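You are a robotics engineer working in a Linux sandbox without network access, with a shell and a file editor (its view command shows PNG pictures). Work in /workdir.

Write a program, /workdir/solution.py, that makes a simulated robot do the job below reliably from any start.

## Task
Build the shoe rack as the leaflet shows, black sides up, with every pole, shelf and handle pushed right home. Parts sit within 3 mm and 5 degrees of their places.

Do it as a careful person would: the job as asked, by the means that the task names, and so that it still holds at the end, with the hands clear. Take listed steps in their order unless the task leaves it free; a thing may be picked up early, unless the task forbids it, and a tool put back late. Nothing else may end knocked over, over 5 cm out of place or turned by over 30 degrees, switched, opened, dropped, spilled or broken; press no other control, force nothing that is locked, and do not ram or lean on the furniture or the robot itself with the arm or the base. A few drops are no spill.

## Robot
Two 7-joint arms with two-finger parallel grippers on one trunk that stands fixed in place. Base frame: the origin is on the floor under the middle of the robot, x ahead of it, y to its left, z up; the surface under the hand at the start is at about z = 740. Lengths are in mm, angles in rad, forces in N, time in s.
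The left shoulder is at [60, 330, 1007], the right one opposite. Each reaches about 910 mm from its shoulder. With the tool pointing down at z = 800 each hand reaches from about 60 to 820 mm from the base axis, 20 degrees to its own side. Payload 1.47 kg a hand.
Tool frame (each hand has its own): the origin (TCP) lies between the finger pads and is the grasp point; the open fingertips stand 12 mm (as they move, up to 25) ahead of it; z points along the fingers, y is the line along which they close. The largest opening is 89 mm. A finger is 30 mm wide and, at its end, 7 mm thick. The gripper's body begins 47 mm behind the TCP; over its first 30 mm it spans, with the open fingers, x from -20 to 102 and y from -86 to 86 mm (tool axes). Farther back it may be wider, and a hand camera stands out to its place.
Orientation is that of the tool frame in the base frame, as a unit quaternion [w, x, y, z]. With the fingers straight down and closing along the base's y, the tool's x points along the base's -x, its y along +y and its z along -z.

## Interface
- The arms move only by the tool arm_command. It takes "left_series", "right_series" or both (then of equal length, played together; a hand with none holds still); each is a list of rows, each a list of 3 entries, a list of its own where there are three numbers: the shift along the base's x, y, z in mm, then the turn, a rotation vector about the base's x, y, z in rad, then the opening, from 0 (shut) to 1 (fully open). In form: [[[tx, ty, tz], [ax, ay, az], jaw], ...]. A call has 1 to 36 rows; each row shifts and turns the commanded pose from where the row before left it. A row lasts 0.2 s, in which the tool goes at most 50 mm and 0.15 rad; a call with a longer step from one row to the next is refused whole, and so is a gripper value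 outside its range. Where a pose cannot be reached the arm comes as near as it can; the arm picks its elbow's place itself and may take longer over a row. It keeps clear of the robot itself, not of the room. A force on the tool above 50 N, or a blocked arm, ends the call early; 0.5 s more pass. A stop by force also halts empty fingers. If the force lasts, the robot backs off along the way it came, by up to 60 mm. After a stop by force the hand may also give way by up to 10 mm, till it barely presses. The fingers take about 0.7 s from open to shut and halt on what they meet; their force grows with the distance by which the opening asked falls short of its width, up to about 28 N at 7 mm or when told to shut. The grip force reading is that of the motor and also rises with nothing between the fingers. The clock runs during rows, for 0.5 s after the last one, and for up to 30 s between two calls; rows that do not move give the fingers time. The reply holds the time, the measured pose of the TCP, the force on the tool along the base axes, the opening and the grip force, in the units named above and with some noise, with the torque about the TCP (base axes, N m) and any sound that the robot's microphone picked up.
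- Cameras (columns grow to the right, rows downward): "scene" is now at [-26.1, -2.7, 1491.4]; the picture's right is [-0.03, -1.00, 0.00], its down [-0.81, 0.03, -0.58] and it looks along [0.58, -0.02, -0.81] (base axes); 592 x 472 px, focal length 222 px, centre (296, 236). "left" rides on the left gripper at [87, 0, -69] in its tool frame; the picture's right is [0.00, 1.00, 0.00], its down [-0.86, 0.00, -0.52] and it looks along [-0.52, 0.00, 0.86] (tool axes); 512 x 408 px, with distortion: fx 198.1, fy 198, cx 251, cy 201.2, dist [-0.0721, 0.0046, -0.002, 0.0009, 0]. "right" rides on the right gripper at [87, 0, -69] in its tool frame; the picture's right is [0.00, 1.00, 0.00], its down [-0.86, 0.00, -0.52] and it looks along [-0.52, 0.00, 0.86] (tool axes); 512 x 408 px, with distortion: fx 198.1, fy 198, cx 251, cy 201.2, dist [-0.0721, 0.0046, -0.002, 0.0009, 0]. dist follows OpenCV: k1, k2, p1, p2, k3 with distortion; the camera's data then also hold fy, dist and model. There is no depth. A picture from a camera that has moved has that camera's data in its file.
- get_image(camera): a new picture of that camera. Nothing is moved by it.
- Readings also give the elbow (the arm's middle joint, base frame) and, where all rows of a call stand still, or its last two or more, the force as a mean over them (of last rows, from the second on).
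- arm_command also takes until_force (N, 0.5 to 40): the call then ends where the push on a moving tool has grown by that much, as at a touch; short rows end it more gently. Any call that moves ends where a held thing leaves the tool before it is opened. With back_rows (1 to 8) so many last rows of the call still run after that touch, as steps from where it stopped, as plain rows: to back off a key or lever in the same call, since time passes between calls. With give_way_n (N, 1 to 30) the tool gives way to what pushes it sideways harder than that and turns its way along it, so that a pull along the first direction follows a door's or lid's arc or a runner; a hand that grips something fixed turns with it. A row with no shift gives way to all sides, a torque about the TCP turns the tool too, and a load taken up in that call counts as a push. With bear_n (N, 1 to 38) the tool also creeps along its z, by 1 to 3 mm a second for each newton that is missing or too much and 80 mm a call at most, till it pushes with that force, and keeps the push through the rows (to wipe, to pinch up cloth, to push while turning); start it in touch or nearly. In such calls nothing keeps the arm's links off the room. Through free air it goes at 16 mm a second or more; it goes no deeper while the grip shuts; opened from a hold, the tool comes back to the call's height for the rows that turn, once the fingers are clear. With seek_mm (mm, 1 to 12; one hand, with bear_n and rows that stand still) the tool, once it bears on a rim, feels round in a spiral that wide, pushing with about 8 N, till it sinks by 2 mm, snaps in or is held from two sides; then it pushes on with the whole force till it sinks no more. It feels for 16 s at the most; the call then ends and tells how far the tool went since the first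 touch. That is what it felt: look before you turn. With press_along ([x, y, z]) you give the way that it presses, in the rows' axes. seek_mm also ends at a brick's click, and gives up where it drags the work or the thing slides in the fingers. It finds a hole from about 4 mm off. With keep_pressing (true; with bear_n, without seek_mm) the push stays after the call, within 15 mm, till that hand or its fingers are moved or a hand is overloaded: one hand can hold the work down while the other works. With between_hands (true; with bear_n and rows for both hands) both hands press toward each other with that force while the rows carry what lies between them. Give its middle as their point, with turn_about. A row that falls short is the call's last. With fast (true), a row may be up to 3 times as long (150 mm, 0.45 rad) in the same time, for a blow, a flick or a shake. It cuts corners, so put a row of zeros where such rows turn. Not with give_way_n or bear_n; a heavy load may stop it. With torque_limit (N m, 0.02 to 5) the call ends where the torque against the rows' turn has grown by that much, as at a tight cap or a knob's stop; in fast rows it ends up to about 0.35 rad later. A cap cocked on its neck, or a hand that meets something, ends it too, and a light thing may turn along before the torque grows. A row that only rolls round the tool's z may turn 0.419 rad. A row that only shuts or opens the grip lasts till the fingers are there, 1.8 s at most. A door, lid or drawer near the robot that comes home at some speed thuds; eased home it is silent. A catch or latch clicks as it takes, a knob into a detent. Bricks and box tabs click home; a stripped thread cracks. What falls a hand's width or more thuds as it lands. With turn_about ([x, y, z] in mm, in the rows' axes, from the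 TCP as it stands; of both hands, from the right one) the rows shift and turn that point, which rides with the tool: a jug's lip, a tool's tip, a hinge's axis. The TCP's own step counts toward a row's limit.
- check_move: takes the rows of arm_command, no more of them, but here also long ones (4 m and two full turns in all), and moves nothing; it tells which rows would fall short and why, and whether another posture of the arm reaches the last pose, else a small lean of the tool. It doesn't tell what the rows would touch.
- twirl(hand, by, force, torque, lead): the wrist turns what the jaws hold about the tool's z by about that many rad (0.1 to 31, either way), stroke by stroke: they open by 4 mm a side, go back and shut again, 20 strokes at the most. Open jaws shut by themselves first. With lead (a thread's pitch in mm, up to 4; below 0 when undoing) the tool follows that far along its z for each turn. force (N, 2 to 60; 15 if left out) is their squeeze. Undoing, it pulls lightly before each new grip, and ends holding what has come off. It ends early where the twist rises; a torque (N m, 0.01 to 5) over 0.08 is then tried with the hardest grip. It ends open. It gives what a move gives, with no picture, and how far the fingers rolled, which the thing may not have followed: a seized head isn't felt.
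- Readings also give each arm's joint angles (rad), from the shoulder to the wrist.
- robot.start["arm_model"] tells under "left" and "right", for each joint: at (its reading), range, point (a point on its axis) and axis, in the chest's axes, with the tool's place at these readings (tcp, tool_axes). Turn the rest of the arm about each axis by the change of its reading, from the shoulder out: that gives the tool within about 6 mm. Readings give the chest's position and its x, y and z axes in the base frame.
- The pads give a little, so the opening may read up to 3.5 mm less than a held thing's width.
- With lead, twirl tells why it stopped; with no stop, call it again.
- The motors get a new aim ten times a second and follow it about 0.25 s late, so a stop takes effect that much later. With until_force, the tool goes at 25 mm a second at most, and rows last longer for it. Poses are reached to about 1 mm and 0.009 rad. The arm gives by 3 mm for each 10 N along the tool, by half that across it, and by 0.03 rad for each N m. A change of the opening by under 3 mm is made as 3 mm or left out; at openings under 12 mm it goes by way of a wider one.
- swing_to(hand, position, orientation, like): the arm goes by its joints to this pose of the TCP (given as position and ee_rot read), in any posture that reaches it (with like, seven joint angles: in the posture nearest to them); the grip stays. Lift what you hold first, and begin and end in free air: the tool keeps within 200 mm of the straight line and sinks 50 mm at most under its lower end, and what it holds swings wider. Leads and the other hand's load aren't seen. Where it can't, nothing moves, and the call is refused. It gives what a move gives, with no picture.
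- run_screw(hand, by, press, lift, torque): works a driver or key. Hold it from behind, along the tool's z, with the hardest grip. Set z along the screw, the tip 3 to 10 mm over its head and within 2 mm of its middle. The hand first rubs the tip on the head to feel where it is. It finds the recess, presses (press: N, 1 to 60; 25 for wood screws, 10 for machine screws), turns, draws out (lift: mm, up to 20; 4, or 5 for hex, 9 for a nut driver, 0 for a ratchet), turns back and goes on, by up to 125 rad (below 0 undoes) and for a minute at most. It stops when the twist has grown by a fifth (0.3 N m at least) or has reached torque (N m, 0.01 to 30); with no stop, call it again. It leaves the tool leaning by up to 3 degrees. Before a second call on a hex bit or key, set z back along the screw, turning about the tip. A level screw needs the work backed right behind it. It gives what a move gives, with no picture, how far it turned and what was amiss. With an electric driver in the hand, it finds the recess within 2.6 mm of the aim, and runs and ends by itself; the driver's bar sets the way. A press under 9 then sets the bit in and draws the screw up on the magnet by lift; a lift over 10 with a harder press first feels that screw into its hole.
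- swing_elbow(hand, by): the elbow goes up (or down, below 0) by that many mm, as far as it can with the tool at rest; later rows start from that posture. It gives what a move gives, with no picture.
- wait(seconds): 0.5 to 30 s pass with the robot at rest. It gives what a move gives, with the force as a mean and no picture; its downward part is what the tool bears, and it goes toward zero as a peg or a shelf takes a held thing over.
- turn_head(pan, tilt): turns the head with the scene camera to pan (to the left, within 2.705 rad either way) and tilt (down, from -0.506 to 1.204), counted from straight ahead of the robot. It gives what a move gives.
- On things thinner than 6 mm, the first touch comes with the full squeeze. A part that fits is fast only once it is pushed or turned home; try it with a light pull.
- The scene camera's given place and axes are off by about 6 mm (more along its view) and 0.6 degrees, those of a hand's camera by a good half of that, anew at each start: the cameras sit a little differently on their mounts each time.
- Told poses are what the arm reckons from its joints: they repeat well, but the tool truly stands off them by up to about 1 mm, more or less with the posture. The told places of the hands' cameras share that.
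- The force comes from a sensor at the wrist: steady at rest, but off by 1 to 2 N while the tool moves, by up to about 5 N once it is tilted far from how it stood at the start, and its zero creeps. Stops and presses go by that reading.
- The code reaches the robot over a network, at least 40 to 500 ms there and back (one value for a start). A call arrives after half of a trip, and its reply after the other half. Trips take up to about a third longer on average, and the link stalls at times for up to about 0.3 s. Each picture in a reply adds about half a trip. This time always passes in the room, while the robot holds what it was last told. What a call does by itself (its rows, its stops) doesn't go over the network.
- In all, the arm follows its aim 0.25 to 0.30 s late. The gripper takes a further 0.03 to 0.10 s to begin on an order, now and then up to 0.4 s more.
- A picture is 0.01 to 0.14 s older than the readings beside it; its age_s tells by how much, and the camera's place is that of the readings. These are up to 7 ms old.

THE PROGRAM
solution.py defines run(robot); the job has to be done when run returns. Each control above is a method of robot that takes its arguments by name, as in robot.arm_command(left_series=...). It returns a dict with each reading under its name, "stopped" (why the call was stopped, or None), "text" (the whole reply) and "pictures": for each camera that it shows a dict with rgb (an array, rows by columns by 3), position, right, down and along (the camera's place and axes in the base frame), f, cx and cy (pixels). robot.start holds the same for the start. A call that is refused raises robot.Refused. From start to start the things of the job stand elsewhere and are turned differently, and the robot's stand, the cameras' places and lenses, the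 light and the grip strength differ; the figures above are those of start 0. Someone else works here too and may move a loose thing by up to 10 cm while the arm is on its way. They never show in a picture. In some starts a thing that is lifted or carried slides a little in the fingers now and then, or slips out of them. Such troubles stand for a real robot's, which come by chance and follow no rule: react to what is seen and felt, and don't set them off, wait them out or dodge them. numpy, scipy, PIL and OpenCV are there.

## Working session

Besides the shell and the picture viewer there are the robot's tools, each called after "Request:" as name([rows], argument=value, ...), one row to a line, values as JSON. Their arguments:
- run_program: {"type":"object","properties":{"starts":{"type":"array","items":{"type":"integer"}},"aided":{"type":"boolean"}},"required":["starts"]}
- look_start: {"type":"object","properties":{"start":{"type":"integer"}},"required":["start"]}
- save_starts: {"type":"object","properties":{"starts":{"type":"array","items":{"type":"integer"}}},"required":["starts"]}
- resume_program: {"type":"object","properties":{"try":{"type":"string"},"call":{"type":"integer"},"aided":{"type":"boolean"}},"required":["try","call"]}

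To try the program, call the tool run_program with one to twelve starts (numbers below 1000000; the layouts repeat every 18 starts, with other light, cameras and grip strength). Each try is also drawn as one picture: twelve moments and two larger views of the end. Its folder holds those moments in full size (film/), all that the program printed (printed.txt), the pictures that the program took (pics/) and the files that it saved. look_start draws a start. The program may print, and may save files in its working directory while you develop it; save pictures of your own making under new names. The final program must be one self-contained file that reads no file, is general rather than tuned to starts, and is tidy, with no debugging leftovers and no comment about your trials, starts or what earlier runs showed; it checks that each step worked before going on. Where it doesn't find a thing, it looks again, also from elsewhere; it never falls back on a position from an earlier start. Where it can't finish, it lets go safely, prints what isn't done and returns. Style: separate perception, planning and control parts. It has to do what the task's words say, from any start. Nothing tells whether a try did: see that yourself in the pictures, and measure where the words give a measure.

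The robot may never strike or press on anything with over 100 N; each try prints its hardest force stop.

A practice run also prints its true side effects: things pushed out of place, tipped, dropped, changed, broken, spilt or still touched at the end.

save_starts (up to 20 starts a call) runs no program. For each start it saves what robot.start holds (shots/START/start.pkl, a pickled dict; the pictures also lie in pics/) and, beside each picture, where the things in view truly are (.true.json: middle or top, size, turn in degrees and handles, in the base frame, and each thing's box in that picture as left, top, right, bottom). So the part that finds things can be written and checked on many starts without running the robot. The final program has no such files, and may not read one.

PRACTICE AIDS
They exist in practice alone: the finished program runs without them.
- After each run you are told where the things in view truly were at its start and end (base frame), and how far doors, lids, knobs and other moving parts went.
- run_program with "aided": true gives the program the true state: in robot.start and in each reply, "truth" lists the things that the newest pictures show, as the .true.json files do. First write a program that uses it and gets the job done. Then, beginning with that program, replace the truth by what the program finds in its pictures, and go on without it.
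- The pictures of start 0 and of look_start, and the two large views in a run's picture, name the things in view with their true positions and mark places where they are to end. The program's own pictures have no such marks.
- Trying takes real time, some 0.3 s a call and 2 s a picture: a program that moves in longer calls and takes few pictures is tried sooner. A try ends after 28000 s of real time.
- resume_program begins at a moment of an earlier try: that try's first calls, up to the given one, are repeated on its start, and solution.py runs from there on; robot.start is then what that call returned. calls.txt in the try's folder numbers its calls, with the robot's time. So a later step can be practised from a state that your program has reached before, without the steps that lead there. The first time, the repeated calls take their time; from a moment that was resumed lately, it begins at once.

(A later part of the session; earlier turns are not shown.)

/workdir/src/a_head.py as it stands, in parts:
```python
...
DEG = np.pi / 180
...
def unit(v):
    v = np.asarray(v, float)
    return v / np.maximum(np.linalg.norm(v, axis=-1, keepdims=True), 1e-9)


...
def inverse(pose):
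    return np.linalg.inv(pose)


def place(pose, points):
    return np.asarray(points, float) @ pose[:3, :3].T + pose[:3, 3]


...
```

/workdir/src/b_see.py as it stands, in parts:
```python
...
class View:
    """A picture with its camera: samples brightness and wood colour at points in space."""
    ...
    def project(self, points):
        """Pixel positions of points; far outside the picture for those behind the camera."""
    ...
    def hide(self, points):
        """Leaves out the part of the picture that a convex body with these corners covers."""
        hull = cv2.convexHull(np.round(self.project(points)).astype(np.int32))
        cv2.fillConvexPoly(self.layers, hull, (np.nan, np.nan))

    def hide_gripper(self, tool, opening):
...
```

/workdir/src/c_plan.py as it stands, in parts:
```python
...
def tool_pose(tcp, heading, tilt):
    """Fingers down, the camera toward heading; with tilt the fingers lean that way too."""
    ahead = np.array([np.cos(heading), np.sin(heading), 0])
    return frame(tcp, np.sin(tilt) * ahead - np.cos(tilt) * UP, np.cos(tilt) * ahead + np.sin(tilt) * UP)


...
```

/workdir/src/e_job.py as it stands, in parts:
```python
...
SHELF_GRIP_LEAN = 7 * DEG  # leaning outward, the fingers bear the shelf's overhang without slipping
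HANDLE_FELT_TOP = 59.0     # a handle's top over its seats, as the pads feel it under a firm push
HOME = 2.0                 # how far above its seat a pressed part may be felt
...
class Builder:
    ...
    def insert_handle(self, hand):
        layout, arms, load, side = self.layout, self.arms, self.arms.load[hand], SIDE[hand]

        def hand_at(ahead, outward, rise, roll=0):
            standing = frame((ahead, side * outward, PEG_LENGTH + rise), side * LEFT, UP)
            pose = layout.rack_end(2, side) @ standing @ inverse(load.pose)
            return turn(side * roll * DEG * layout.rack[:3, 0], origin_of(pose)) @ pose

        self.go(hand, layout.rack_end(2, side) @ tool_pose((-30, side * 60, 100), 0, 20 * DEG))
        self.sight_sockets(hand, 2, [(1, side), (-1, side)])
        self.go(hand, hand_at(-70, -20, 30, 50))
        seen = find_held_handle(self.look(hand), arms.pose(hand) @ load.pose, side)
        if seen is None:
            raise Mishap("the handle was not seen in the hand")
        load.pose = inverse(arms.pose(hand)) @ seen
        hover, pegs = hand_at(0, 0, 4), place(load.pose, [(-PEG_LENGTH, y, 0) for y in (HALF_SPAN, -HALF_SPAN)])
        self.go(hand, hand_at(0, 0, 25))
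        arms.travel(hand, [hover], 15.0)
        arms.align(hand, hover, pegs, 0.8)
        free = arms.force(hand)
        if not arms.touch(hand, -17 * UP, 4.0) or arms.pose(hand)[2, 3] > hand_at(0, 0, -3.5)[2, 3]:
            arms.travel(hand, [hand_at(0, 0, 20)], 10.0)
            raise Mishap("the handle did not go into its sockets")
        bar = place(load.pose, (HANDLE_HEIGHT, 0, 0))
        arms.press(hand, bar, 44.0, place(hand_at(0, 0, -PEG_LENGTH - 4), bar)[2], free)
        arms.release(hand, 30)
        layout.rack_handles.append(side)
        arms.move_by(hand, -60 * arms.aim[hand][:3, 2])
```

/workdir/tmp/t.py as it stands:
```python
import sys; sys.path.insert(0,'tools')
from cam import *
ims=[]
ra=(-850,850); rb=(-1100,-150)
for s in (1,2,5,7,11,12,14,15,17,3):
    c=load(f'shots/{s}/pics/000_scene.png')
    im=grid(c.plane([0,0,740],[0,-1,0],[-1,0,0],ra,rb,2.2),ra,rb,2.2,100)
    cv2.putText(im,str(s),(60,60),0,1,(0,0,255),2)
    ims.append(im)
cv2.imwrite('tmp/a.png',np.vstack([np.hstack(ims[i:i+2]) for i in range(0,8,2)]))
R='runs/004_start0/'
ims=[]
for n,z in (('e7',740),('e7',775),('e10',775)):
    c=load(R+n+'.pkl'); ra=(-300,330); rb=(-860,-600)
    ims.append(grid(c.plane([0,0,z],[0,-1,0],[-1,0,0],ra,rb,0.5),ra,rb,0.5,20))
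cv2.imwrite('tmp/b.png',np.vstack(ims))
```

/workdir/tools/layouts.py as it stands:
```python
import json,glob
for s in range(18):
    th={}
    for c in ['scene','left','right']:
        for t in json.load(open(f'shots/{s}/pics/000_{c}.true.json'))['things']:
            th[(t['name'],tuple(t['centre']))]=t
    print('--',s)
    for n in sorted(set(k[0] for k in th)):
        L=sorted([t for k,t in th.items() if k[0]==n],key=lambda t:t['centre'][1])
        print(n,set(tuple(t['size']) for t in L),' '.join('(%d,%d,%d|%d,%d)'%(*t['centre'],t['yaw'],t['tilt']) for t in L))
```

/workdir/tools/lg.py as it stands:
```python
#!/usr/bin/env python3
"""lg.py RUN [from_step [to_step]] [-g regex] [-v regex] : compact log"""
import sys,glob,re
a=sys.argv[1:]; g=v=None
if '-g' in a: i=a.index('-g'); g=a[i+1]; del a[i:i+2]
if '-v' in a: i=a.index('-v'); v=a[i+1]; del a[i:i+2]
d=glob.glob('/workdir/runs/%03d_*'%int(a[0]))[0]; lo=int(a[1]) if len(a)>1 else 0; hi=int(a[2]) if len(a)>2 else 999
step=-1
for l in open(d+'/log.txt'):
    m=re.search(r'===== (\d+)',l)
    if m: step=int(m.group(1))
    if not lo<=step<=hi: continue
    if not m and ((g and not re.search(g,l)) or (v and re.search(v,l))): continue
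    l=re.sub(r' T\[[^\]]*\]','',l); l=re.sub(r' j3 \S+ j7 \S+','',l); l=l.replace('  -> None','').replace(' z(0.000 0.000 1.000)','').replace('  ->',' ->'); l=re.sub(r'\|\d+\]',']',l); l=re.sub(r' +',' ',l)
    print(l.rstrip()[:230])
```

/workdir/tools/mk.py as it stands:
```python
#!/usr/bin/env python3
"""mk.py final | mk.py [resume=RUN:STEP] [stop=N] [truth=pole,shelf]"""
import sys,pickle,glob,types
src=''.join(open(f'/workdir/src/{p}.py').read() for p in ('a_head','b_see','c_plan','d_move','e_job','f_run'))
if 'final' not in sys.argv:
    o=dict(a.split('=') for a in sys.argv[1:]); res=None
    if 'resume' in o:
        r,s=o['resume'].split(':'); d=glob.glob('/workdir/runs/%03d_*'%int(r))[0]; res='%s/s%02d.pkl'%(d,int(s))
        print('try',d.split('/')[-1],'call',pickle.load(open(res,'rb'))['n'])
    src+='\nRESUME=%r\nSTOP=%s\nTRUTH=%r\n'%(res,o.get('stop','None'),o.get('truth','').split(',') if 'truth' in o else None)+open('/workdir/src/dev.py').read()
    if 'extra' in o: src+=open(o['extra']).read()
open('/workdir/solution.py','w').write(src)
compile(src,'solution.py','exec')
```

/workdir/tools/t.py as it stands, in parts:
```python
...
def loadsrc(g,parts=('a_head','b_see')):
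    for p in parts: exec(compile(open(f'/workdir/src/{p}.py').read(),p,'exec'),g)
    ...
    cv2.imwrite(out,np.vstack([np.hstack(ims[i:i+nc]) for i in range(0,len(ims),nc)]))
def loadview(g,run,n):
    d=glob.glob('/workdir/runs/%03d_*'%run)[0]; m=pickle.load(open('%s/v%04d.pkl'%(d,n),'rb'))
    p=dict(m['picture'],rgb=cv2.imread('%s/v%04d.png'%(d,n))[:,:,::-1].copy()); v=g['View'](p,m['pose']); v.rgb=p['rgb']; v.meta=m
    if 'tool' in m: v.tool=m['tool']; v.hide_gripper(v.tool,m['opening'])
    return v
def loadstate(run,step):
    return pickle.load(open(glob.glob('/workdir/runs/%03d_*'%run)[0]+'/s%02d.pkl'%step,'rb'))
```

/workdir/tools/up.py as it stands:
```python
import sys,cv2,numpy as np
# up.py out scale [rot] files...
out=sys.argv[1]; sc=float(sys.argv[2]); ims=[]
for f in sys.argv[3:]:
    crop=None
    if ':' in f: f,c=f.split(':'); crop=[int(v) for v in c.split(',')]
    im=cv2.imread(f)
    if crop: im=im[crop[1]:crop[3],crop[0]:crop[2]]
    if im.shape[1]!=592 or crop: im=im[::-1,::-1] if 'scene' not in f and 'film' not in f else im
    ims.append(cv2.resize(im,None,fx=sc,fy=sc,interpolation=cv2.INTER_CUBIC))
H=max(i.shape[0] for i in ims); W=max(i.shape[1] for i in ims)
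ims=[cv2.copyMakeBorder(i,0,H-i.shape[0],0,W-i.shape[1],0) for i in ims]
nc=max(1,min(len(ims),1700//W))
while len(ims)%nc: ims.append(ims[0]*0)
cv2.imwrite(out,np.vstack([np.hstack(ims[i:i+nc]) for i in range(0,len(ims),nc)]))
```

```bash
cd /workdir; tools/lg.py 32 | head -40; ls runs/032_start0 | grep png; python3 tools/up.py tmp/a.png 2 runs/032_start0/v0768.png runs/032_start0/v0770.png
```

```text
[749] ===== 17 left handle
[749] route [(460, -240, 1220), (300, -476, 1220), (300, -476, 1180)] gap 10 stretch 550
[750] travel right at <379.0 -358.7 1219.9 y-9.54 z(0.050 -0.000 -0.999)> F[ 0.1 0. -0.1] o0.0 sw-2
[751] travel right at <298.9 -476.8 1180.2 y-31.21 z(0.002 -0.001 -1.000)> F[ 0.5 0. -0.2] o0.0 sw10
[752] grip -> 26.100 left at <458.9 167.9 1162.6 y-22.04 z(0.081 -0.032 -0.996)> F[-0.4 0.8 1.5] o26.1 sw-3
[752] route [(459, 167, 1203), (256, 98, 1203), (256, 98, 892)] gap 11 stretch 549
[753] travel left at <391.1 144.6 1202.6 y15.98 z(0.209 0.015 -0.978)> F[-0.4 0.8 1.5] o26.1 sw-14
[754] travel left at <323.5 120.6 1202.3 y54.62 z(0.270 0.127 -0.954)> F[-0.2 0.8 1.7] o26.1 sw-35
[755] >> left hand out of reach, approached as far as the arm can: row 1
[755] raise_elbow left at <323.5 121.1 1202.8 y54.61 z(0.268 0.126 -0.955)> F[-0.4 0.6 1.7] o26.1 sw-12
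[756] travel left at <255.3 98.4 892.1 y94.15 z(0.248 0.263 -0.932)> F[0.1 0.7 1.2] o26.1 sw-17
[757] view 757 left
[757] truth
[757] find_on_table -> (<254.3 130.1 748.5 y-0.76>, 0.820)
[757] find_handle -> <254.3 130.1 748.5 y-0.76>
[757] route [(303, 129, 801)] gap 15 stretch 279
[758] travel left at <303.3 129.6 800.8 y89.45 z(0.205 0.002 -0.979)> F[-0.4 0.7 1.3] o26.1 sw-6
[759] view 759 left
[759] truth
[759] find_on_table -> (<254.6 129.1 748.5 y-0.69>, 0.620)
[759] find_handle -> <254.6 129.1 748.5 y-0.69>
[759] align left at <303.3 129.6 800.8 y89.45 z(0.205 0.002 -0.979)> F[-0.4 0.7 1.3] o26.1 sw-6
[760] touch -> True left at <303.6 128.9 768.4 y89.36 z(0.207 0.000 -0.978)> F[-1.8 1.4 4.9] o26.1 sw-3
[762] grip -> 14.800 left at <303.6 128.8 769.0 y89.52 z(0.208 -0.001 -0.978)> F[-0.1 1.4 1.9] o14.8 sw-4
[763] route [(241, 256, 1057)] gap 2 stretch 287
[764] travel left at <240.6 255.9 1056.2 y89.36 z(0.208 -0.001 -0.978)> F[-0.2 0.5 1.4] o14.8 sw-7
[764] route [(431, 226, 1228)] gap 35 stretch 487
[765] travel left at <304.5 246.1 1114.0 y60.85 z(0.248 0.019 -0.969)> F[-0.4 0.8 1.4] o14.8 sw10
[766] travel left at <368.3 235.2 1171.0 y31.19 z(0.299 0.023 -0.954)> F[-0.5 1.1 1.3] o14.8 sw18
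[767] travel left at <431.7 226.0 1228.3 y0.24 z(0.343 0.001 -0.939)> F[-0.2 0.8 1.1] o14.8 sw21
[768] view 768 left
[768] HELD handle truth-belief [ 0.4 -1.2 -0.9] tilt 98 yaw -155.0
[768] truth ha[438, 253, 1213]|-155.0,98
[768] find_sockets -> {(1, 1):[ 562.1 168.7 1128. ]}
[768] best_stance -> (-0.449, 0.349)
[768] route [(386, 173, 1307)] gap 61 stretch 546
[769] travel left at <385.2 172.8 1306.6 y-25.84 z(0.305 -0.145 -0.941)> F[-0.2 1.2 1.1] o14.8 sw23
[770] view 770 left
[770] HELD handle truth-belief [ 0.2 -0.6 -1.3] tilt 98 yaw 179.0
[770] truth ha[403, 195, 1291]|179.0,98
film.png
v0757.png
v0759.png
v0768.png
v0770.png
v0772.png
v0774.png
v0776.png
v0778.png
v0780.png
v0782.png
v0784.png
v0786.png
```

View /workdir/tmp/a.png

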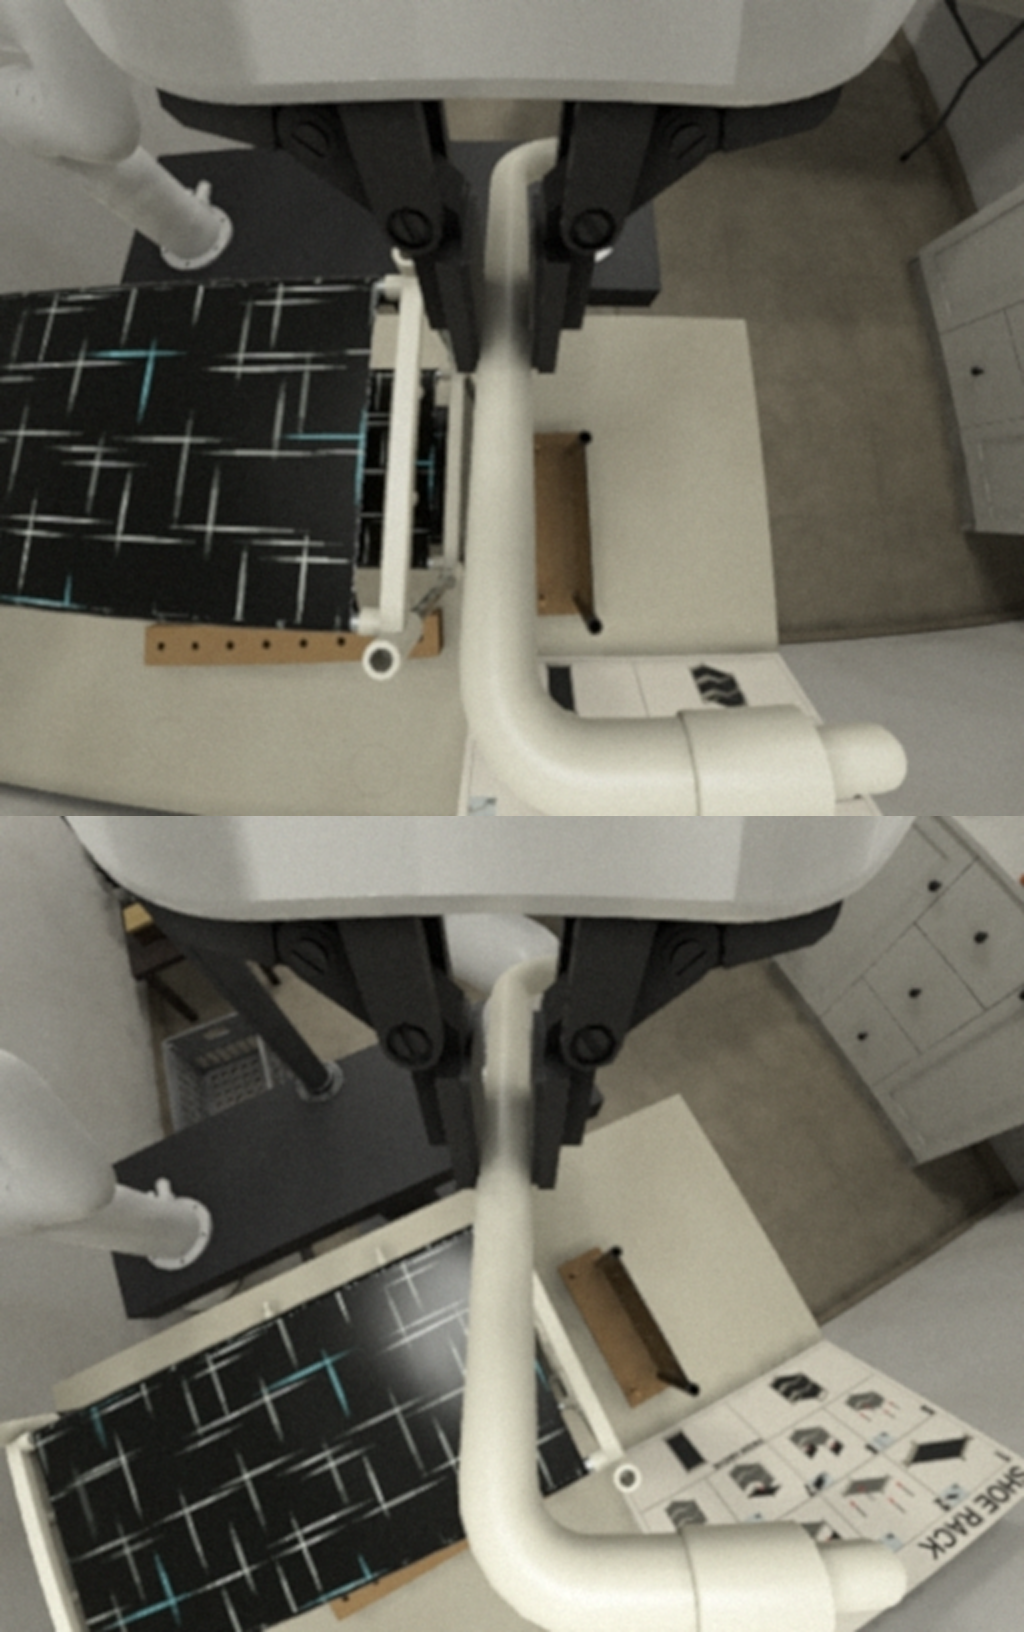

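```bash
cd /workdir; cat > tmp/vis.py <<'E'
import sys; sys.path.insert(0,'tools'); from t import *
G=globals(); loadsrc(G,('a_head','b_see','c_plan'))
v=loadview(G,32,768); mount=inverse(v.tool)@v.pose
for x,y,z,t in [(-30,60,100,20),(-110,60,100,30),(-110,70,90,30),(-90,70,90,25),(-100,60,80,25),(-90,80,80,20),(-120,60,70,30)]:
    tool=tool_pose((x,y,z),0,t*DEG); w=View(dict(v.meta['picture'],rgb=v.rgb),tool@mount); w.hide_gripper(tool,14.8)
    w.hide(place(tool,list(itertools.product((-110,110),(-8,8),(11,27))))[[i for i in range(8)]])
    m=(~np.isnan(w.layers[...,0])).astype(np.uint8); m[0]=m[-1]=0; m[:,0]=m[:,-1]=0; d=cv2.distanceTransform(m,cv2.DIST_L2,3)
    out=[]
    for s in (1,-1):
        p=np.array([s*101.5,0,0]); uv=w.project(p); u,vv=np.clip(uv,0,(511,407)).astype(int); r=w.eye-p
        out.append((uv.round(),round(float(d[vv,u])),round(np.linalg.norm(r)),round(np.degrees(np.arccos(unit(r)[2])))))
    print((x,y,z,t),out)
E
python3 tmp/vis.py
```

```text
(-30, 60, 100, 20) [(array([324.,  76.], dtype=float32), 35, 216, 28), (array([311., 280.], dtype=float32), 0, 237, 36)]
(-110, 60, 100, 30) [(array([314.,  31.], dtype=float32), 22, 272, 43), (array([315., 225.], dtype=float32), 24, 211, 19)]
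(-110, 70, 90, 30) [(array([327.,  23.], dtype=float32), 22, 268, 45), (array([328., 227.], dtype=float32), 34, 205, 23)]
(-90, 70, 90, 25) [(array([334.,  21.], dtype=float32), 19, 247, 41), (array([328., 239.], dtype=float32), 27, 208, 27)]
(-100, 60, 80, 25) [(array([327.,   1.], dtype=float32), 0, 243, 44), (array([322., 232.], dtype=float32), 25, 193, 24)]
(-90, 80, 80, 20) [(array([358., -10.], dtype=float32), 0, 235, 43), (array([343., 235.], dtype=float32), 43, 201, 32)]
(-120, 60, 70, 30) [(array([323.,  -5.], dtype=float32), 0, 258, 49), (array([326., 219.], dtype=float32), 36, 182, 21)]
```

```bash
cd /workdir; cat tools/up.py; sed -i 's/tool_pose((-30, side \* 60, 100), 0, 20 \* DEG)/tool_pose((-85, side * 75, 100), 0, 27 * DEG)/' src/e_job.py; tools/mk.py resume=29:17 truth=handle,shelf
```

```text
import sys,cv2,numpy as np
# up.py out scale [rot] files...
out=sys.argv[1]; sc=float(sys.argv[2]); ims=[]
for f in sys.argv[3:]:
    crop=None
    if ':' in f: f,c=f.split(':'); crop=[int(v) for v in c.split(',')]
    im=cv2.imread(f)
    if crop: im=im[crop[1]:crop[3],crop[0]:crop[2]]
    if im.shape[1]!=592 or crop: im=im[::-1,::-1] if 'scene' not in f and 'film' not in f else im
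    ims.append(cv2.resize(im,None,fx=sc,fy=sc,interpolation=cv2.INTER_CUBIC))
H=max(i.shape[0] for i in ims); W=max(i.shape[1] for i in ims)
ims=[cv2.copyMakeBorder(i,0,H-i.shape[0],0,W-i.shape[1],0) for i in ims]
nc=max(1,min(len(ims),1700//W))
while len(ims)%nc: ims.append(ims[0]*0)
cv2.imwrite(out,np.vstack([np.hstack(ims[i:i+nc]) for i in range(0,len(ims),nc)]))
try 029_start0 call 749
```

Request:
resume_program(try="029_start0", call=749, aided=true)

```text
start 0: the program ran to its end; ended at 1146 s after 142 calls; force stops 0; side effects: none; picture: runs/033_start0/film.png
truly, at the start (base frame, mm): cloth shelf middle [461.0, -37.0, 763.0], turned -90.0 degrees; cloth shelf middle [470.0, 460.0, 763.0], turned 1.0 degrees; cloth shelf middle [473.0, -503.0, 763.0], turned -1.0 degrees; steel pole middle [667.0, 102.0, 825.0], turned -86.0 degrees; steel pole middle [674.0, 52.0, 825.0], turned -86.0 degrees; steel pole middle [675.0, 5.0, 825.0], turned -86.0 degrees; steel pole middle [679.0, -46.0, 825.0], turned -86.0 degrees; sleeved panel middle [525.0, 258.0, 812.0], turned -88.0 degrees; sleeved panel middle [470.0, -299.0, 812.0], turned -90.0 degrees; steel pole middle [683.0, -96.0, 825.0], turned -86.0 degrees; steel pole middle [689.0, -144.0, 825.0], turned -86.0 degrees; steel pole middle [694.0, -197.0, 825.0], turned -86.0 degrees; steel pole middle [698.0, -245.0, 825.0], turned -86.0 degrees; sleeved panel middle [524.0, 308.0, 812.0], turned -88.0 degrees; sleeved panel middle [470.0, -349.0, 812.0], turned -90.0 degrees; rack handle middle [279.0, 130.0, 748.0], turned -1.0 degrees
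truly, at the end (base frame, mm): cloth shelf middle [460.0, -34.0, 763.0], turned -90.0 degrees; cloth shelf middle [459.0, -34.0, 934.0], turned 90.0 degrees; cloth shelf middle [459.0, -34.0, 1105.0], turned 90.0 degrees; steel pole middle [562.0, 168.0, 1020.0], turned -83.0 degrees; steel pole middle [359.0, 169.0, 1020.0], turned -40.0 degrees; sleeved panel middle [461.0, 167.0, 846.0], turned -90.0 degrees; sleeved panel middle [459.0, -237.0, 846.0], turned -90.0 degrees; sleeved panel middle [526.0, 309.0, 812.0], turned -88.0 degrees; sleeved panel middle [459.0, -236.0, 1017.0], turned -90.0 degrees; rack handle middle [460.0, 168.0, 1152.0], turned 90.0 degrees; rack handle middle [458.0, -237.0, 1151.0], turned -90.0 degrees
NOT DONE []
calls 891 clock 1145.6 cpu 3
```

```bash
cd /workdir; tools/lg.py 33 -g 'HELD|find_sock|find_held|press|touch|EXC|raise|grip' | cut -c1-200; tools/lg.py 33 | grep -o 'sw-\?[0-9]*' | sort -u | tr '\n' ' '
```

```text
[749] ===== 17 left handle
[752] grip -> 26.100 left at <459.0 167.9 1162.6 y-22.04 z(0.081 -0.032 -0.996)> F[-0.3 0.9 1.4] o26.1 sw-3
[755] raise_elbow left at <323.2 121.1 1202.6 y54.77 z(0.269 0.129 -0.954)> F[-0.3 0.5 1.7] o26.1 sw-12
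[761] touch -> True left at <302.6 130.1 767.9 y89.11 z(0.203 -0.002 -0.979)> F[-2.1 2.6 6.7] o26.1 sw-4
[763] grip -> 14.800 left at <303.8 130.1 769.2 y89.18 z(0.205 -0.004 -0.979)> F[-0.2 1.3 1.9] o14.8 sw-4
[769] HELD handle truth-belief [ 0.5 -1.2 -0.2] tilt 100 yaw -157.0
[769] find_sockets -> {(-1, 1):[ 358.1 168.7 1128. ], (1, 1):[ 562.7 168.1 1128. ]}
[771] raise_elbow left at <383.2 205.0 1226.0 y3.36 z(0.228 -0.451 -0.863)> F[-0.4 0.4 1.4] o14.8 sw22
[773] raise_elbow left at <390.9 169.9 1224.1 y-0.15 z(-0.003 -0.803 -0.596)> F[0.1 0.7 1.4] o14.8 sw12
[774] HELD handle truth-belief [ 0.5 -2.3 -0.8] tilt 44 yaw 90.0
[774] find_held_handle -> <389.6 188.7 1171.4 y-89.96 z(0.001 0.731 0.682)>
[778] touch -> True left at <461.3 189.9 1186.2 y-0.16 z(-0.003 -0.993 0.116)> F[1. 0.3 2. ] o14.8 sw5
[785] press -> (1177.682, 41.500) left at <460.9 190.5 1176.3 y-0.16 z(-0.003 -0.992 0.126)> F[0.9 0.6 4.5] o14.8 sw4
[786] grip -> 29.600 left at <461.1 190.6 1175.4 y-0.16 z(-0.003 -0.992 0.127)> F[0.5 0.6 1.7] o29.6 sw4
[788] grip -> 0.000 left at <460.7 249.7 1168.1 y-0.16 z(-0.003 -0.992 0.127)> F[0.6 0.2 1.7] o0.0 sw1
[793] touch -> True left at <472.4 163.4 1212.0 y-22.03 z(0.079 -0.036 -0.996)> F[-0.4 0.9 2.4] o0.0 sw1
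[799] press -> (1185.537, 43.400) left at <472.1 163.2 1211.7 y-22.04 z(0.076 -0.029 -0.997)> F[-0.2 1. 4.4] o0.0 sw1
[800] press_home -> -1.463
[802] touch -> True left at <535.3 165.0 1212.9 y-18.84 z(0.161 -0.053 -0.986)> F[-0.5 0.9 2.2] o0.0 sw-0
[808] press -> (1185.624, 35.700) left at <534.7 164.6 1212.8 y-18.95 z(0.161 -0.053 -0.986)> F[0. 1.4 3.1] o0.0 sw-0
[809] press_home -> -1.376
[812] touch -> True left at <407.8 163.3 1212.1 y-25.68 z(0.083 -0.039 -0.996)> F[-0.4 1.2 2.2] o0.0 sw1
[817] press -> (1185.690, 35.800) left at <407.1 163.3 1211.8 y-25.67 z(0.079 -0.041 -0.996)> F[0.1 1. 2.9] o0.0 sw1
[818] press_home -> -1.310
[818] ===== 18 right handle
[821] grip -> 26.100 right at <299.2 -477.0 1179.6 y-31.32 z(0.002 -0.001 -1.000)> F[ 0.4 -0.2 -0.4] o26.1 sw10
[825] raise_elbow right at <256.6 -171.4 891.7 y-93.71 z(0.252 -0.257 -0.933)> F[ 0.1 0.1 -0.2] o26.1 sw-23
[826] raise_elbow right at <256.7 -171.1 892.2 y-93.71 z(0.252 -0.257 -0.933)> F[ 0. 0.1 -0.4] o26.1 sw-6
[830] touch -> True right at <307.9 -111.9 768.5 y-88.35 z(0.208 0.009 -0.978)> F[-0.2 -0.2 0.9] o26.1 sw-0
[832] grip -> 14.800 right at <309.1 -111.9 769.7 y-88.35 z(0.208 0.009 -0.978)> F[ 0. 0. -0.1] o14.8 sw-0
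[837] raise_elbow right at <329.5 -317.3 1170.6 y-31.69 z(0.378 -0.046 -0.925)> F[ 0.2 0. -0.7] o14.8 sw23
[839] HELD handle truth-belief [ 0.6 -0. -1.2] tilt 99 yaw 159.0
[839] find_sockets -> {(-1, -1):[ 357.2 -236.7 1128. ], (1, -1):[ 561.2 -236.7 1128. ]}
[841] raise_elbow right at <382.1 -275.8 1225.0 y-3.08 z(0.231 0.452 -0.862)> F[ 0.3 0.1 -0.5] o14.8 sw22
[843] HELD handle truth-belief [ 0.5 0.8 -1.5] tilt 46 yaw -90.0
[843] find_held_handle -> <391.6 -258.5 1171.7 y90.25 z(-0.001 -0.700 0.714)>
[851] touch -> True right at <457.8 -259.1 1185.2 y0.07 z(-0.002 0.988 0.152)> F[0.2 0.3 0.4] o14.8 sw2
[857] press -> (1179.049, 41.200) right at <457.2 -260.4 1175.8 y0.32 z(-0.006 0.986 0.165)> F[0.6 0.6 3.4] o14.8 sw0
[858] grip -> 29.600 right at <457.2 -260.1 1175.0 y0.32 z(-0.006 0.988 0.157)> F[0.3 0. 0.1] o29.6 sw0
[860] grip -> 0.000 right at <457.1 -319.4 1165.5 y0.48 z(-0.008 0.987 0.162)> F[0. 0.1 0. ] o0.0 sw-13
[865] touch -> True right at <471.7 -233.3 1212.7 y13.09 z(0.084 0.024 -0.996)> F[0.1 0. 0.4] o0.0 sw6
[871] press -> (1185.867, 42.500) right at <471.4 -233.4 1212.0 y13.34 z(0.078 0.019 -0.997)> F[0.2 0.1 2.6] o0.0 sw6
[872] press_home -> -1.133
[874] touch -> True right at <537.0 -234.4 1212.4 y11.38 z(0.081 0.016 -0.997)> F[0.4 0. 0.8] o0.0 sw-4
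[879] press -> (1185.921, 35.700) right at <535.9 -234.4 1211.9 y11.37 z(0.081 0.018 -0.997)> F[ 0.6 -0.2 2. ] o0.0 sw-3
[880] press_home -> -1.079
[882] touch -> True right at <407.3 -233.8 1212.5 y15.42 z(0.086 0.024 -0.996)> F[0. 0.1 0.4] o0.0 sw12
[887] press -> (1185.784, 36.300) right at <406.4 -233.5 1212.0 y15.08 z(0.090 0.024 -0.996)> F[ 0.3 -0.2 2.2] o0.0 sw11
[888] press_home -> -1.216
[891] raise_elbow right at <298.8 -473.6 1179.7 y-30.74 z(-0.004 0.001 -1.000)> F[ 0. 0. -0.3] o0.0 sw21
sw-0 sw-1 sw-12 sw-13 sw-14 sw-18 sw-2 sw-23 sw-3 sw-35 sw-4 sw-43 sw-5 sw-6 sw-7 sw-8 sw-95 sw0 sw1 sw10 sw11 sw12 sw14 sw16 sw2 sw21 sw22 sw23 sw24 sw25 sw28 sw29 sw32 sw4 sw41 sw49 sw5 sw57 sw6 sw61 sw7 
```

```bash
cd /workdir; sed -i 's/HANDLE_FELT_TOP = 59.0/HANDLE_FELT_TOP = 58.0/' src/e_job.py; tools/mk.py truth=pole,shelf,panel,handle; python3 tools/layouts.py 2>/dev/null | head -20
```

```text
-- 0
cloth shelf {(423.0, 219.0, 46.0)} (473,-503,763|-1,0) (461,-37,763|-90,0) (470,460,763|1,0)
rack handle {(17.0, 220.0, 78.0)} (279,130,748|-1,92)
sleeved panel {(19.0, 222.0, 120.0)} (470,-349,812|-90,0) (470,-299,812|-90,0) (525,258,812|-88,0) (524,308,812|-88,0)
steel pole {(10.0, 10.0, 158.0)} (698,-245,825|-86,2) (694,-197,825|-86,2) (689,-144,825|-86,2) (683,-96,825|-86,2) (679,-46,825|-86,2) (675,5,825|-86,2) (674,52,825|-86,2) (667,102,825|-86,2)
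-- 1
cloth shelf {(423.0, 219.0, 46.0)} (534,-512,763|0,0) (529,-8,763|-88,0) (494,447,763|0,0)
rack handle {(17.0, 220.0, 78.0)} (346,129,748|3,92)
sleeved panel {(19.0, 222.0, 120.0)} (660,-333,812|-83,0) (654,-283,812|-83,0) (543,250,812|-90,0) (543,300,812|-90,0)
steel pole {(10.0, 10.0, 158.0)} (687,-167,825|-92,2) (689,-119,825|-92,2) (690,-65,825|-92,2) (689,-17,825|-92,2) (690,33,825|-92,2) (692,83,825|-92,2) (696,131,825|-92,2) (695,181,825|-92,2)
-- 2
cloth shelf {(423.0, 219.0, 46.0)} (472,-548,763|3,0) (501,-74,763|-92,0) (471,409,763|0,0)
rack handle {(17.0, 220.0, 78.0)} (293,71,748|0,92)
sleeved panel {(19.0, 222.0, 120.0)} (492,-383,812|-92,0) (494,-333,812|-92,0) (476,186,812|-94,0) (480,236,812|-94,0)
steel pole {(10.0, 10.0, 158.0)} (662,-276,825|-91,2) (663,-228,825|-91,2) (662,-174,825|-91,2) (660,-126,825|-91,2) (661,-76,825|-91,2) (662,-25,825|-91,2) (665,22,825|-91,2) (663,73,825|-91,2)
-- 3
cloth shelf {(423.0, 219.0, 46.0)} (504,-453,763|-1,0) (482,37,763|-92,0) (468,514,763|1,0)
rack handle {(17.0, 220.0, 78.0)} (281,183,748|6,92)
sleeved panel {(19.0, 222.0, 120.0)} (534,-290,812|-88,0) (533,-240,812|-88,0) (549,298,812|-92,0) (550,348,812|-92,0)
steel pole {(10.0, 10.0, 158.0)} (669,-167,825|-94,2) (672,-120,825|-94,2) (675,-66,825|-94,2) (675,-18,825|-94,2) (679,32,825|-94,2) (682,83,825|-94,2) (688,130,825|-94,2) (689,180,825|-94,2)
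```

Request:
run_program(starts=[1,2,3], aided=true)

```text
start 1: the program ran to its end; ended at 519 s after 338 calls; force stops 0; side effects: none; picture: runs/034_start1/film.png
truly, at the start (base frame, mm): cloth shelf middle [529.0, -8.0, 763.0], turned -88.0 degrees; cloth shelf middle [494.0, 447.0, 763.0], turned 0.0 degrees; cloth shelf middle [534.0, -512.0, 763.0], turned 0.0 degrees; steel pole middle [695.0, 181.0, 825.0], turned -92.0 degrees; steel pole middle [696.0, 131.0, 825.0], turned -92.0 degrees; steel pole middle [692.0, 83.0, 825.0], turned -92.0 degrees; steel pole middle [690.0, 33.0, 825.0], turned -92.0 degrees; sleeved panel middle [543.0, 250.0, 812.0], turned -90.0 degrees; sleeved panel middle [654.0, -283.0, 812.0], turned -83.0 degrees; steel pole middle [689.0, -17.0, 825.0], turned -92.0 degrees; steel pole middle [690.0, -65.0, 825.0], turned -92.0 degrees; steel pole middle [689.0, -119.0, 825.0], turned -92.0 degrees; steel pole middle [687.0, -167.0, 825.0], turned -92.0 degrees; sleeved panel middle [543.0, 300.0, 812.0], turned -90.0 degrees; sleeved panel middle [660.0, -333.0, 812.0], turned -83.0 degrees; rack handle middle [346.0, 129.0, 748.0], turned 3.0 degrees
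truly, at the end (base frame, mm): cloth shelf middle [531.0, -10.0, 763.0], turned -88.0 degrees; cloth shelf middle [494.0, 447.0, 763.0], turned 0.0 degrees; cloth shelf middle [534.0, -512.0, 763.0], turned 0.0 degrees; steel pole middle [696.0, 180.0, 825.0], turned -92.0 degrees; steel pole middle [697.0, 130.0, 825.0], turned -92.0 degrees; steel pole middle [422.0, 188.0, 850.0], turned -37.0 degrees; sleeved panel middle [524.0, 192.0, 846.0], turned -89.0 degrees; sleeved panel middle [538.0, -211.0, 846.0], turned -88.0 degrees; steel pole middle [437.0, -216.0, 849.0], turned -152.0 degrees; steel pole middle [640.0, -209.0, 849.0], turned -152.0 degrees; steel pole middle [691.0, -120.0, 825.0], turned -92.0 degrees; steel pole middle [690.0, -167.0, 825.0], turned -92.0 degrees; sleeved panel middle [543.0, 300.0, 812.0], turned -90.0 degrees; sleeved panel middle [660.0, -333.0, 812.0], turned -83.0 degrees; rack handle middle [346.0, 129.0, 748.0], turned 3.0 degrees; rack handle middle [347.0, -142.0, 748.0], turned 3.0 degrees
(step 9 call 255) shelf 2: the left arm did not get to where it was sent
(step 9 call 274) shelf 2: the left arm did not get to where it was sent
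(step 9 call 293) shelf 2: the left arm did not get to where it was sent
(step 9 call 312) shelf 2: the left arm did not get to where it was sent
(step 9 call 332) shelf 2: the left arm did not get to where it was sent
NOT DONE ['shelf 2']
calls 338 clock 518.5 cpu 11

start 2: the program ran to its end; ended at 1153 s after 736 calls; force stops 0; side effects: none; picture: runs/034_start2/film.png
truly, at the start (base frame, mm): cloth shelf middle [501.0, -74.0, 763.0], turned -92.0 degrees; cloth shelf middle [471.0, 409.0, 763.0], turned 0.0 degrees; cloth shelf middle [472.0, -548.0, 763.0], turned 3.0 degrees; steel pole middle [663.0, 73.0, 825.0], turned -91.0 degrees; steel pole middle [665.0, 22.0, 825.0], turned -91.0 degrees; steel pole middle [662.0, -25.0, 825.0], turned -91.0 degrees; steel pole middle [661.0, -76.0, 825.0], turned -91.0 degrees; sleeved panel middle [476.0, 186.0, 812.0], turned -94.0 degrees; sleeved panel middle [494.0, -333.0, 812.0], turned -92.0 degrees; steel pole middle [660.0, -126.0, 825.0], turned -91.0 degrees; steel pole middle [662.0, -174.0, 825.0], turned -91.0 degrees; steel pole middle [663.0, -228.0, 825.0], turned -91.0 degrees; steel pole middle [662.0, -276.0, 825.0], turned -91.0 degrees; sleeved panel middle [480.0, 236.0, 812.0], turned -94.0 degrees; sleeved panel middle [492.0, -383.0, 812.0], turned -92.0 degrees; rack handle middle [293.0, 71.0, 748.0], turned 0.0 degrees
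truly, at the end (base frame, mm): cloth shelf middle [503.0, -77.0, 763.0], turned -92.0 degrees; cloth shelf middle [503.0, -76.0, 934.0], turned -92.0 degrees; cloth shelf middle [502.0, -76.0, 1105.0], turned 88.0 degrees; sleeved panel middle [509.0, 126.0, 846.0], turned -91.0 degrees; sleeved panel middle [498.0, -279.0, 846.0], turned -91.0 degrees; sleeved panel middle [509.0, 126.0, 1017.0], turned -92.0 degrees; sleeved panel middle [497.0, -278.0, 1017.0], turned -92.0 degrees; rack handle middle [508.0, 126.0, 1152.0], turned 88.0 degrees; rack handle middle [496.0, -279.0, 1151.0], turned -92.0 degrees
(step 17 call 586) left handle: the handle was not seen in the hand
(step 17 call 592) left handle: the handle was not seen in the hand
(step 17 call 598) left handle: the handle was not seen in the hand
(step 17 call 605) left handle: the handle was not seen in the hand
NOT DONE []
calls 736 clock 1152.8 cpu 19

start 3: the program ran to its end; ended at 1087 s after 725 calls; force stops 0; side effects: none; picture: runs/034_start3/film.png
truly, at the start (base frame, mm): cloth shelf middle [482.0, 37.0, 763.0], turned -92.0 degrees; cloth shelf middle [468.0, 514.0, 763.0], turned 1.0 degrees; cloth shelf middle [504.0, -453.0, 763.0], turned -1.0 degrees; steel pole middle [689.0, 180.0, 825.0], turned -94.0 degrees; steel pole middle [688.0, 130.0, 825.0], turned -94.0 degrees; steel pole middle [682.0, 83.0, 825.0], turned -94.0 degrees; steel pole middle [679.0, 32.0, 825.0], turned -94.0 degrees; sleeved panel middle [549.0, 298.0, 812.0], turned -92.0 degrees; sleeved panel middle [533.0, -240.0, 812.0], turned -88.0 degrees; steel pole middle [675.0, -18.0, 825.0], turned -94.0 degrees; steel pole middle [675.0, -66.0, 825.0], turned -94.0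 degrees; steel pole middle [672.0, -120.0, 825.0], turned -94.0 degrees; steel pole middle [669.0, -167.0, 825.0], turned -94.0 degrees; sleeved panel middle [550.0, 348.0, 812.0], turned -92.0 degrees; sleeved panel middle [534.0, -290.0, 812.0], turned -88.0 degrees; rack handle middle [281.0, 183.0, 748.0], turned 6.0 degrees
truly, at the end (base frame, mm): cloth shelf middle [483.0, 34.0, 763.0], turned -92.0 degrees; cloth shelf middle [483.0, 34.0, 934.0], turned -92.0 degrees; cloth shelf middle [482.0, 34.0, 1105.0], turned 88.0 degrees; sleeved panel middle [489.0, 236.0, 846.0], turned -92.0 degrees; sleeved panel middle [476.0, -169.0, 846.0], turned -92.0 degrees; steel pole middle [375.0, -165.0, 1019.0], turned -116.0 degrees; sleeved panel middle [490.0, 236.0, 1017.0], turned -92.0 degrees; sleeved panel middle [476.0, -167.0, 1017.0], turned -91.0 degrees; rack handle middle [489.0, 237.0, 1152.0], turned 88.0 degrees; rack handle middle [476.0, -168.0, 1151.0], turned -92.0 degrees
(step 16 call 487) shelf 3: the shelf was no longer where it had been seen
NOT DONE []
calls 725 clock 1087.1 cpu 19
```

```bash
cd /workdir; sed -i "s#d=glob.glob('/workdir/runs/%03d_\*'%int(a\[0\]))\[0\]#r_=a[0].split('.'); d=glob.glob('/workdir/runs/%03d_start%s'%(int(r_[0]),r_[1] if len(r_)>1 else '*'))[0]#" tools/lg.py
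python3 - <<'E'
p='/workdir/tools/t.py'; s=open(p).read()
s=s.replace("def loadview(g,run,n):\n    d=glob.glob('/workdir/runs/%03d_*'%run)[0];","def rundir(run):\n    r=str(run).split('.'); return glob.glob('/workdir/runs/%03d_start%s'%(int(r[0]),r[1] if len(r)>1 else '*'))[0]\ndef loadview(g,run,n):\n    d=rundir(run);")
s=s.replace("glob.glob('/workdir/runs/%03d_*'%run)[0]+'/s%02d.pkl'%step","rundir(run)+'/s%02d.pkl'%step")
open(p,'w').write(s)
p='/workdir/tools/mk.py'; s=open(p).read()
s=s.replace("d=glob.glob('/workdir/runs/%03d_*'%int(r))[0];","r=r.split('.'); d=glob.glob('/workdir/runs/%03d_start%s'%(int(r[0]),r[1] if len(r)>1 else '*'))[0];")
open(p,'w').write(s)
E
tools/lg.py 34.1 9 9 -v 'truth' | head -60 | cut -c1-200
```

```text
[240] ===== 9 shelf 2
[240] best_stance -> (0.299, 0.349)
[240] route [(455, -208, 1136)] gap 184 stretch 462
[241] travel right at <376.8 -328.9 1157.8 y-4.63 z(0.170 0.015 -0.985)> F[ 0.4 -0.6 -1.2] o23.9 sw-6
[242] travel right at <454.2 -209.0 1135.4 y17.67 z(0.324 0.100 -0.941)> F[ 0.3 -0.3 -1.3] o23.9 sw-10
[243] grip -> 60.100 right at <454.2 -209.3 1135.6 y17.56 z(0.326 0.100 -0.940)> F[ 0.4 -0.2 -1. ] o60.1 sw-10
[243] best_stance -> (-0.347, 0.349)
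[243] route [(445, 191, 1136)] gap 50 stretch 440
[244] travel left at <443.4 191.2 1135.6 y-20.04 z(0.322 -0.113 -0.940)> F[ 0. 0. -0.1] o23.9 sw28
[245] grip -> 60.100 left at <443.6 191.1 1135.6 y-19.90 z(0.320 -0.114 -0.940)> F[ 0. -0.1 0.1] o60.1 sw28
[246] view 246 left
[246] find_on_table -> (<531.1 -11.4 740.0 y2.04>, 0.845)
[246] find_shelf_outline -> (<531.1 -11.2 740.0 y1.98>, 0.661)
[246] track_rack -> 1.372
[246] route [(270, 427, 890)] gap 83 stretch 420
[247] travel left at <386.0 269.8 1053.8 y17.29 z(0.309 0.079 -0.948)> F[ 0. -0.3 0. ] o60.1 sw25
[248] travel left at <327.6 349.5 971.5 y53.58 z(0.180 0.215 -0.960)> F[-0.2 -0.3 0.1] o60.1 sw34
[249] travel left at <269.5 427.8 890.3 y90.25 z(-0.001 0.252 -0.968)> F[ 0.1 -0.6 -0.2] o60.1 sw48
[250] >> left hand out of reach, approached as far as the arm can: row 1
[250] raise_elbow left at <270.4 426.6 890.9 y89.80 z(-0.004 0.259 -0.966)> F[ 0.2 -1.7 0.5] o60.1 sw20
[251] view 251 left
[251] find_on_table -> (<482.7 444.1 740.0 y89.94>, 0.620)
[251] find_shelf_outline -> (<494.6 445.4 740.0 y90.02>, 0.366)
[251] find_sockets -> {(-1, 1):[291.8 342.4 786. ], (1, 1):[292.1 546.7 786. ]}
[251] find_shelf -> (<495.0 444.5 740.0 y89.92>, {(-1, 1):[291.8 342.4 786. ], (1, 1):[292.1 546.7 786. ]})
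[252] grip -> 20.900 left at <270.0 428.1 890.0 y89.96 z(-0.006 0.255 -0.967)> F[-0.2 -0.2 0. ] o20.9 sw21
[252] route [(288, 445, 806)] gap 41 stretch 180
[253] >> left hand out of reach, approached as far as the arm can: row 3 (row 3: the arm would meet the robot's body; short by 28.0 mm and 0.087 rad)
[254] >> left hand out of reach, approached as far as the arm can: row 1 (row 1: the arm would meet the robot's body; short by 28.0 mm and 0.087 rad)
[255] >> left hand out of reach, approached as far as the arm can: row 1 (row 1: the arm would meet the robot's body; short by 28.0 mm and 0.087 rad)
[255] EXC Mishap('the left arm did not get to where it was sent')
[255] ===== 9 shelf 2
[255] best_stance -> (0.297, 0.349)
[255] route [(456, -209, 1136)] gap 189 stretch 423
[256] travel right at <455.3 -210.1 1135.6 y17.54 z(0.325 0.100 -0.940)> F[ 0.3 -0.3 -1.5] o60.1 sw-10
[257] grip -> 60.100 right at <455.2 -210.0 1135.6 y17.54 z(0.325 0.100 -0.940)> F[ 0.2 -0.4 -1.5] o60.1 sw-10
[257] best_stance -> (-0.347, 0.349)
[257] route [(446, 190, 1136)] gap 24 stretch 421
[258] travel left at <336.5 356.0 933.9 y54.21 z(0.200 0.081 -0.976)> F[-0.1 -0.5 -0.2] o20.9 sw45
[259] >> left hand out of reach, approached as far as the arm can: row 1
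[259] raise_elbow left at <336.3 356.6 933.7 y54.30 z(0.198 0.080 -0.977)> F[ 0.3 -0.3 0. ] o20.9 sw14
[260] travel left at <391.6 273.2 1034.5 y17.59 z(0.292 -0.001 -0.956)> F[ 0.3 -0.3 0. ] o20.9 sw30
[261] >> left hand out of reach, approached as far as the arm can: row 1
[261] raise_elbow left at <391.9 273.2 1034.9 y17.84 z(0.292 -0.002 -0.956)> F[-0.5 -0.5 0.1] o20.9 sw13
[262] travel left at <447.1 188.9 1135.6 y-20.13 z(0.318 -0.114 -0.941)> F[ 0. -0.2 0. ] o20.9 sw22
[263] grip -> 60.100 left at <446.9 189.1 1135.4 y-19.99 z(0.318 -0.116 -0.941)> F[-0.2 -0.2 -0.1] o60.1 sw22
[264] view 264 left
[264] find_on_table -> (<531.2 -11.4 740.0 y1.96>, 0.796)
[264] find_shelf_outline -> (<531.2 -11.2 740.0 y1.91>, 0.707)
[264] track_rack -> 0.100
[264] route [(292, 424, 890)] gap 83 stretch 421
[265] travel left at <394.9 267.4 1053.5 y16.97 z(0.309 0.073 -0.948)> F[-0.1 -0.6 -0.1] o60.1 sw24
[266] travel left at <343.1 345.7 971.4 y53.54 z(0.190 0.217 -0.957)> F[-0.2 -0.1 -0.2] o60.1 sw32
[267] >> left hand out of reach, approached as far as the arm can: row 1
[267] raise_elbow left at <343.6 345.4 971.9 y53.23 z(0.187 0.219 -0.958)> F[ 0.5 -0.3 0.3] o60.1 sw16
[268] travel left at <292.1 423.2 890.0 y90.01 z(0.001 0.257 -0.966)> F[ 0. -0.4 -0.1] o60.1 sw33
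[269] >> left hand out of reach, approached as far as the arm can: row 1
[269] raise_elbow left at <292.4 423.6 889.8 y89.83 z(0.000 0.261 -0.965)> F[-0.2 -0.6 0. ] o60.1 sw21
[270] view 270 left
[270] find_on_table -> (<481.4 446.1 740.0 y90.07>, 0.654)
```

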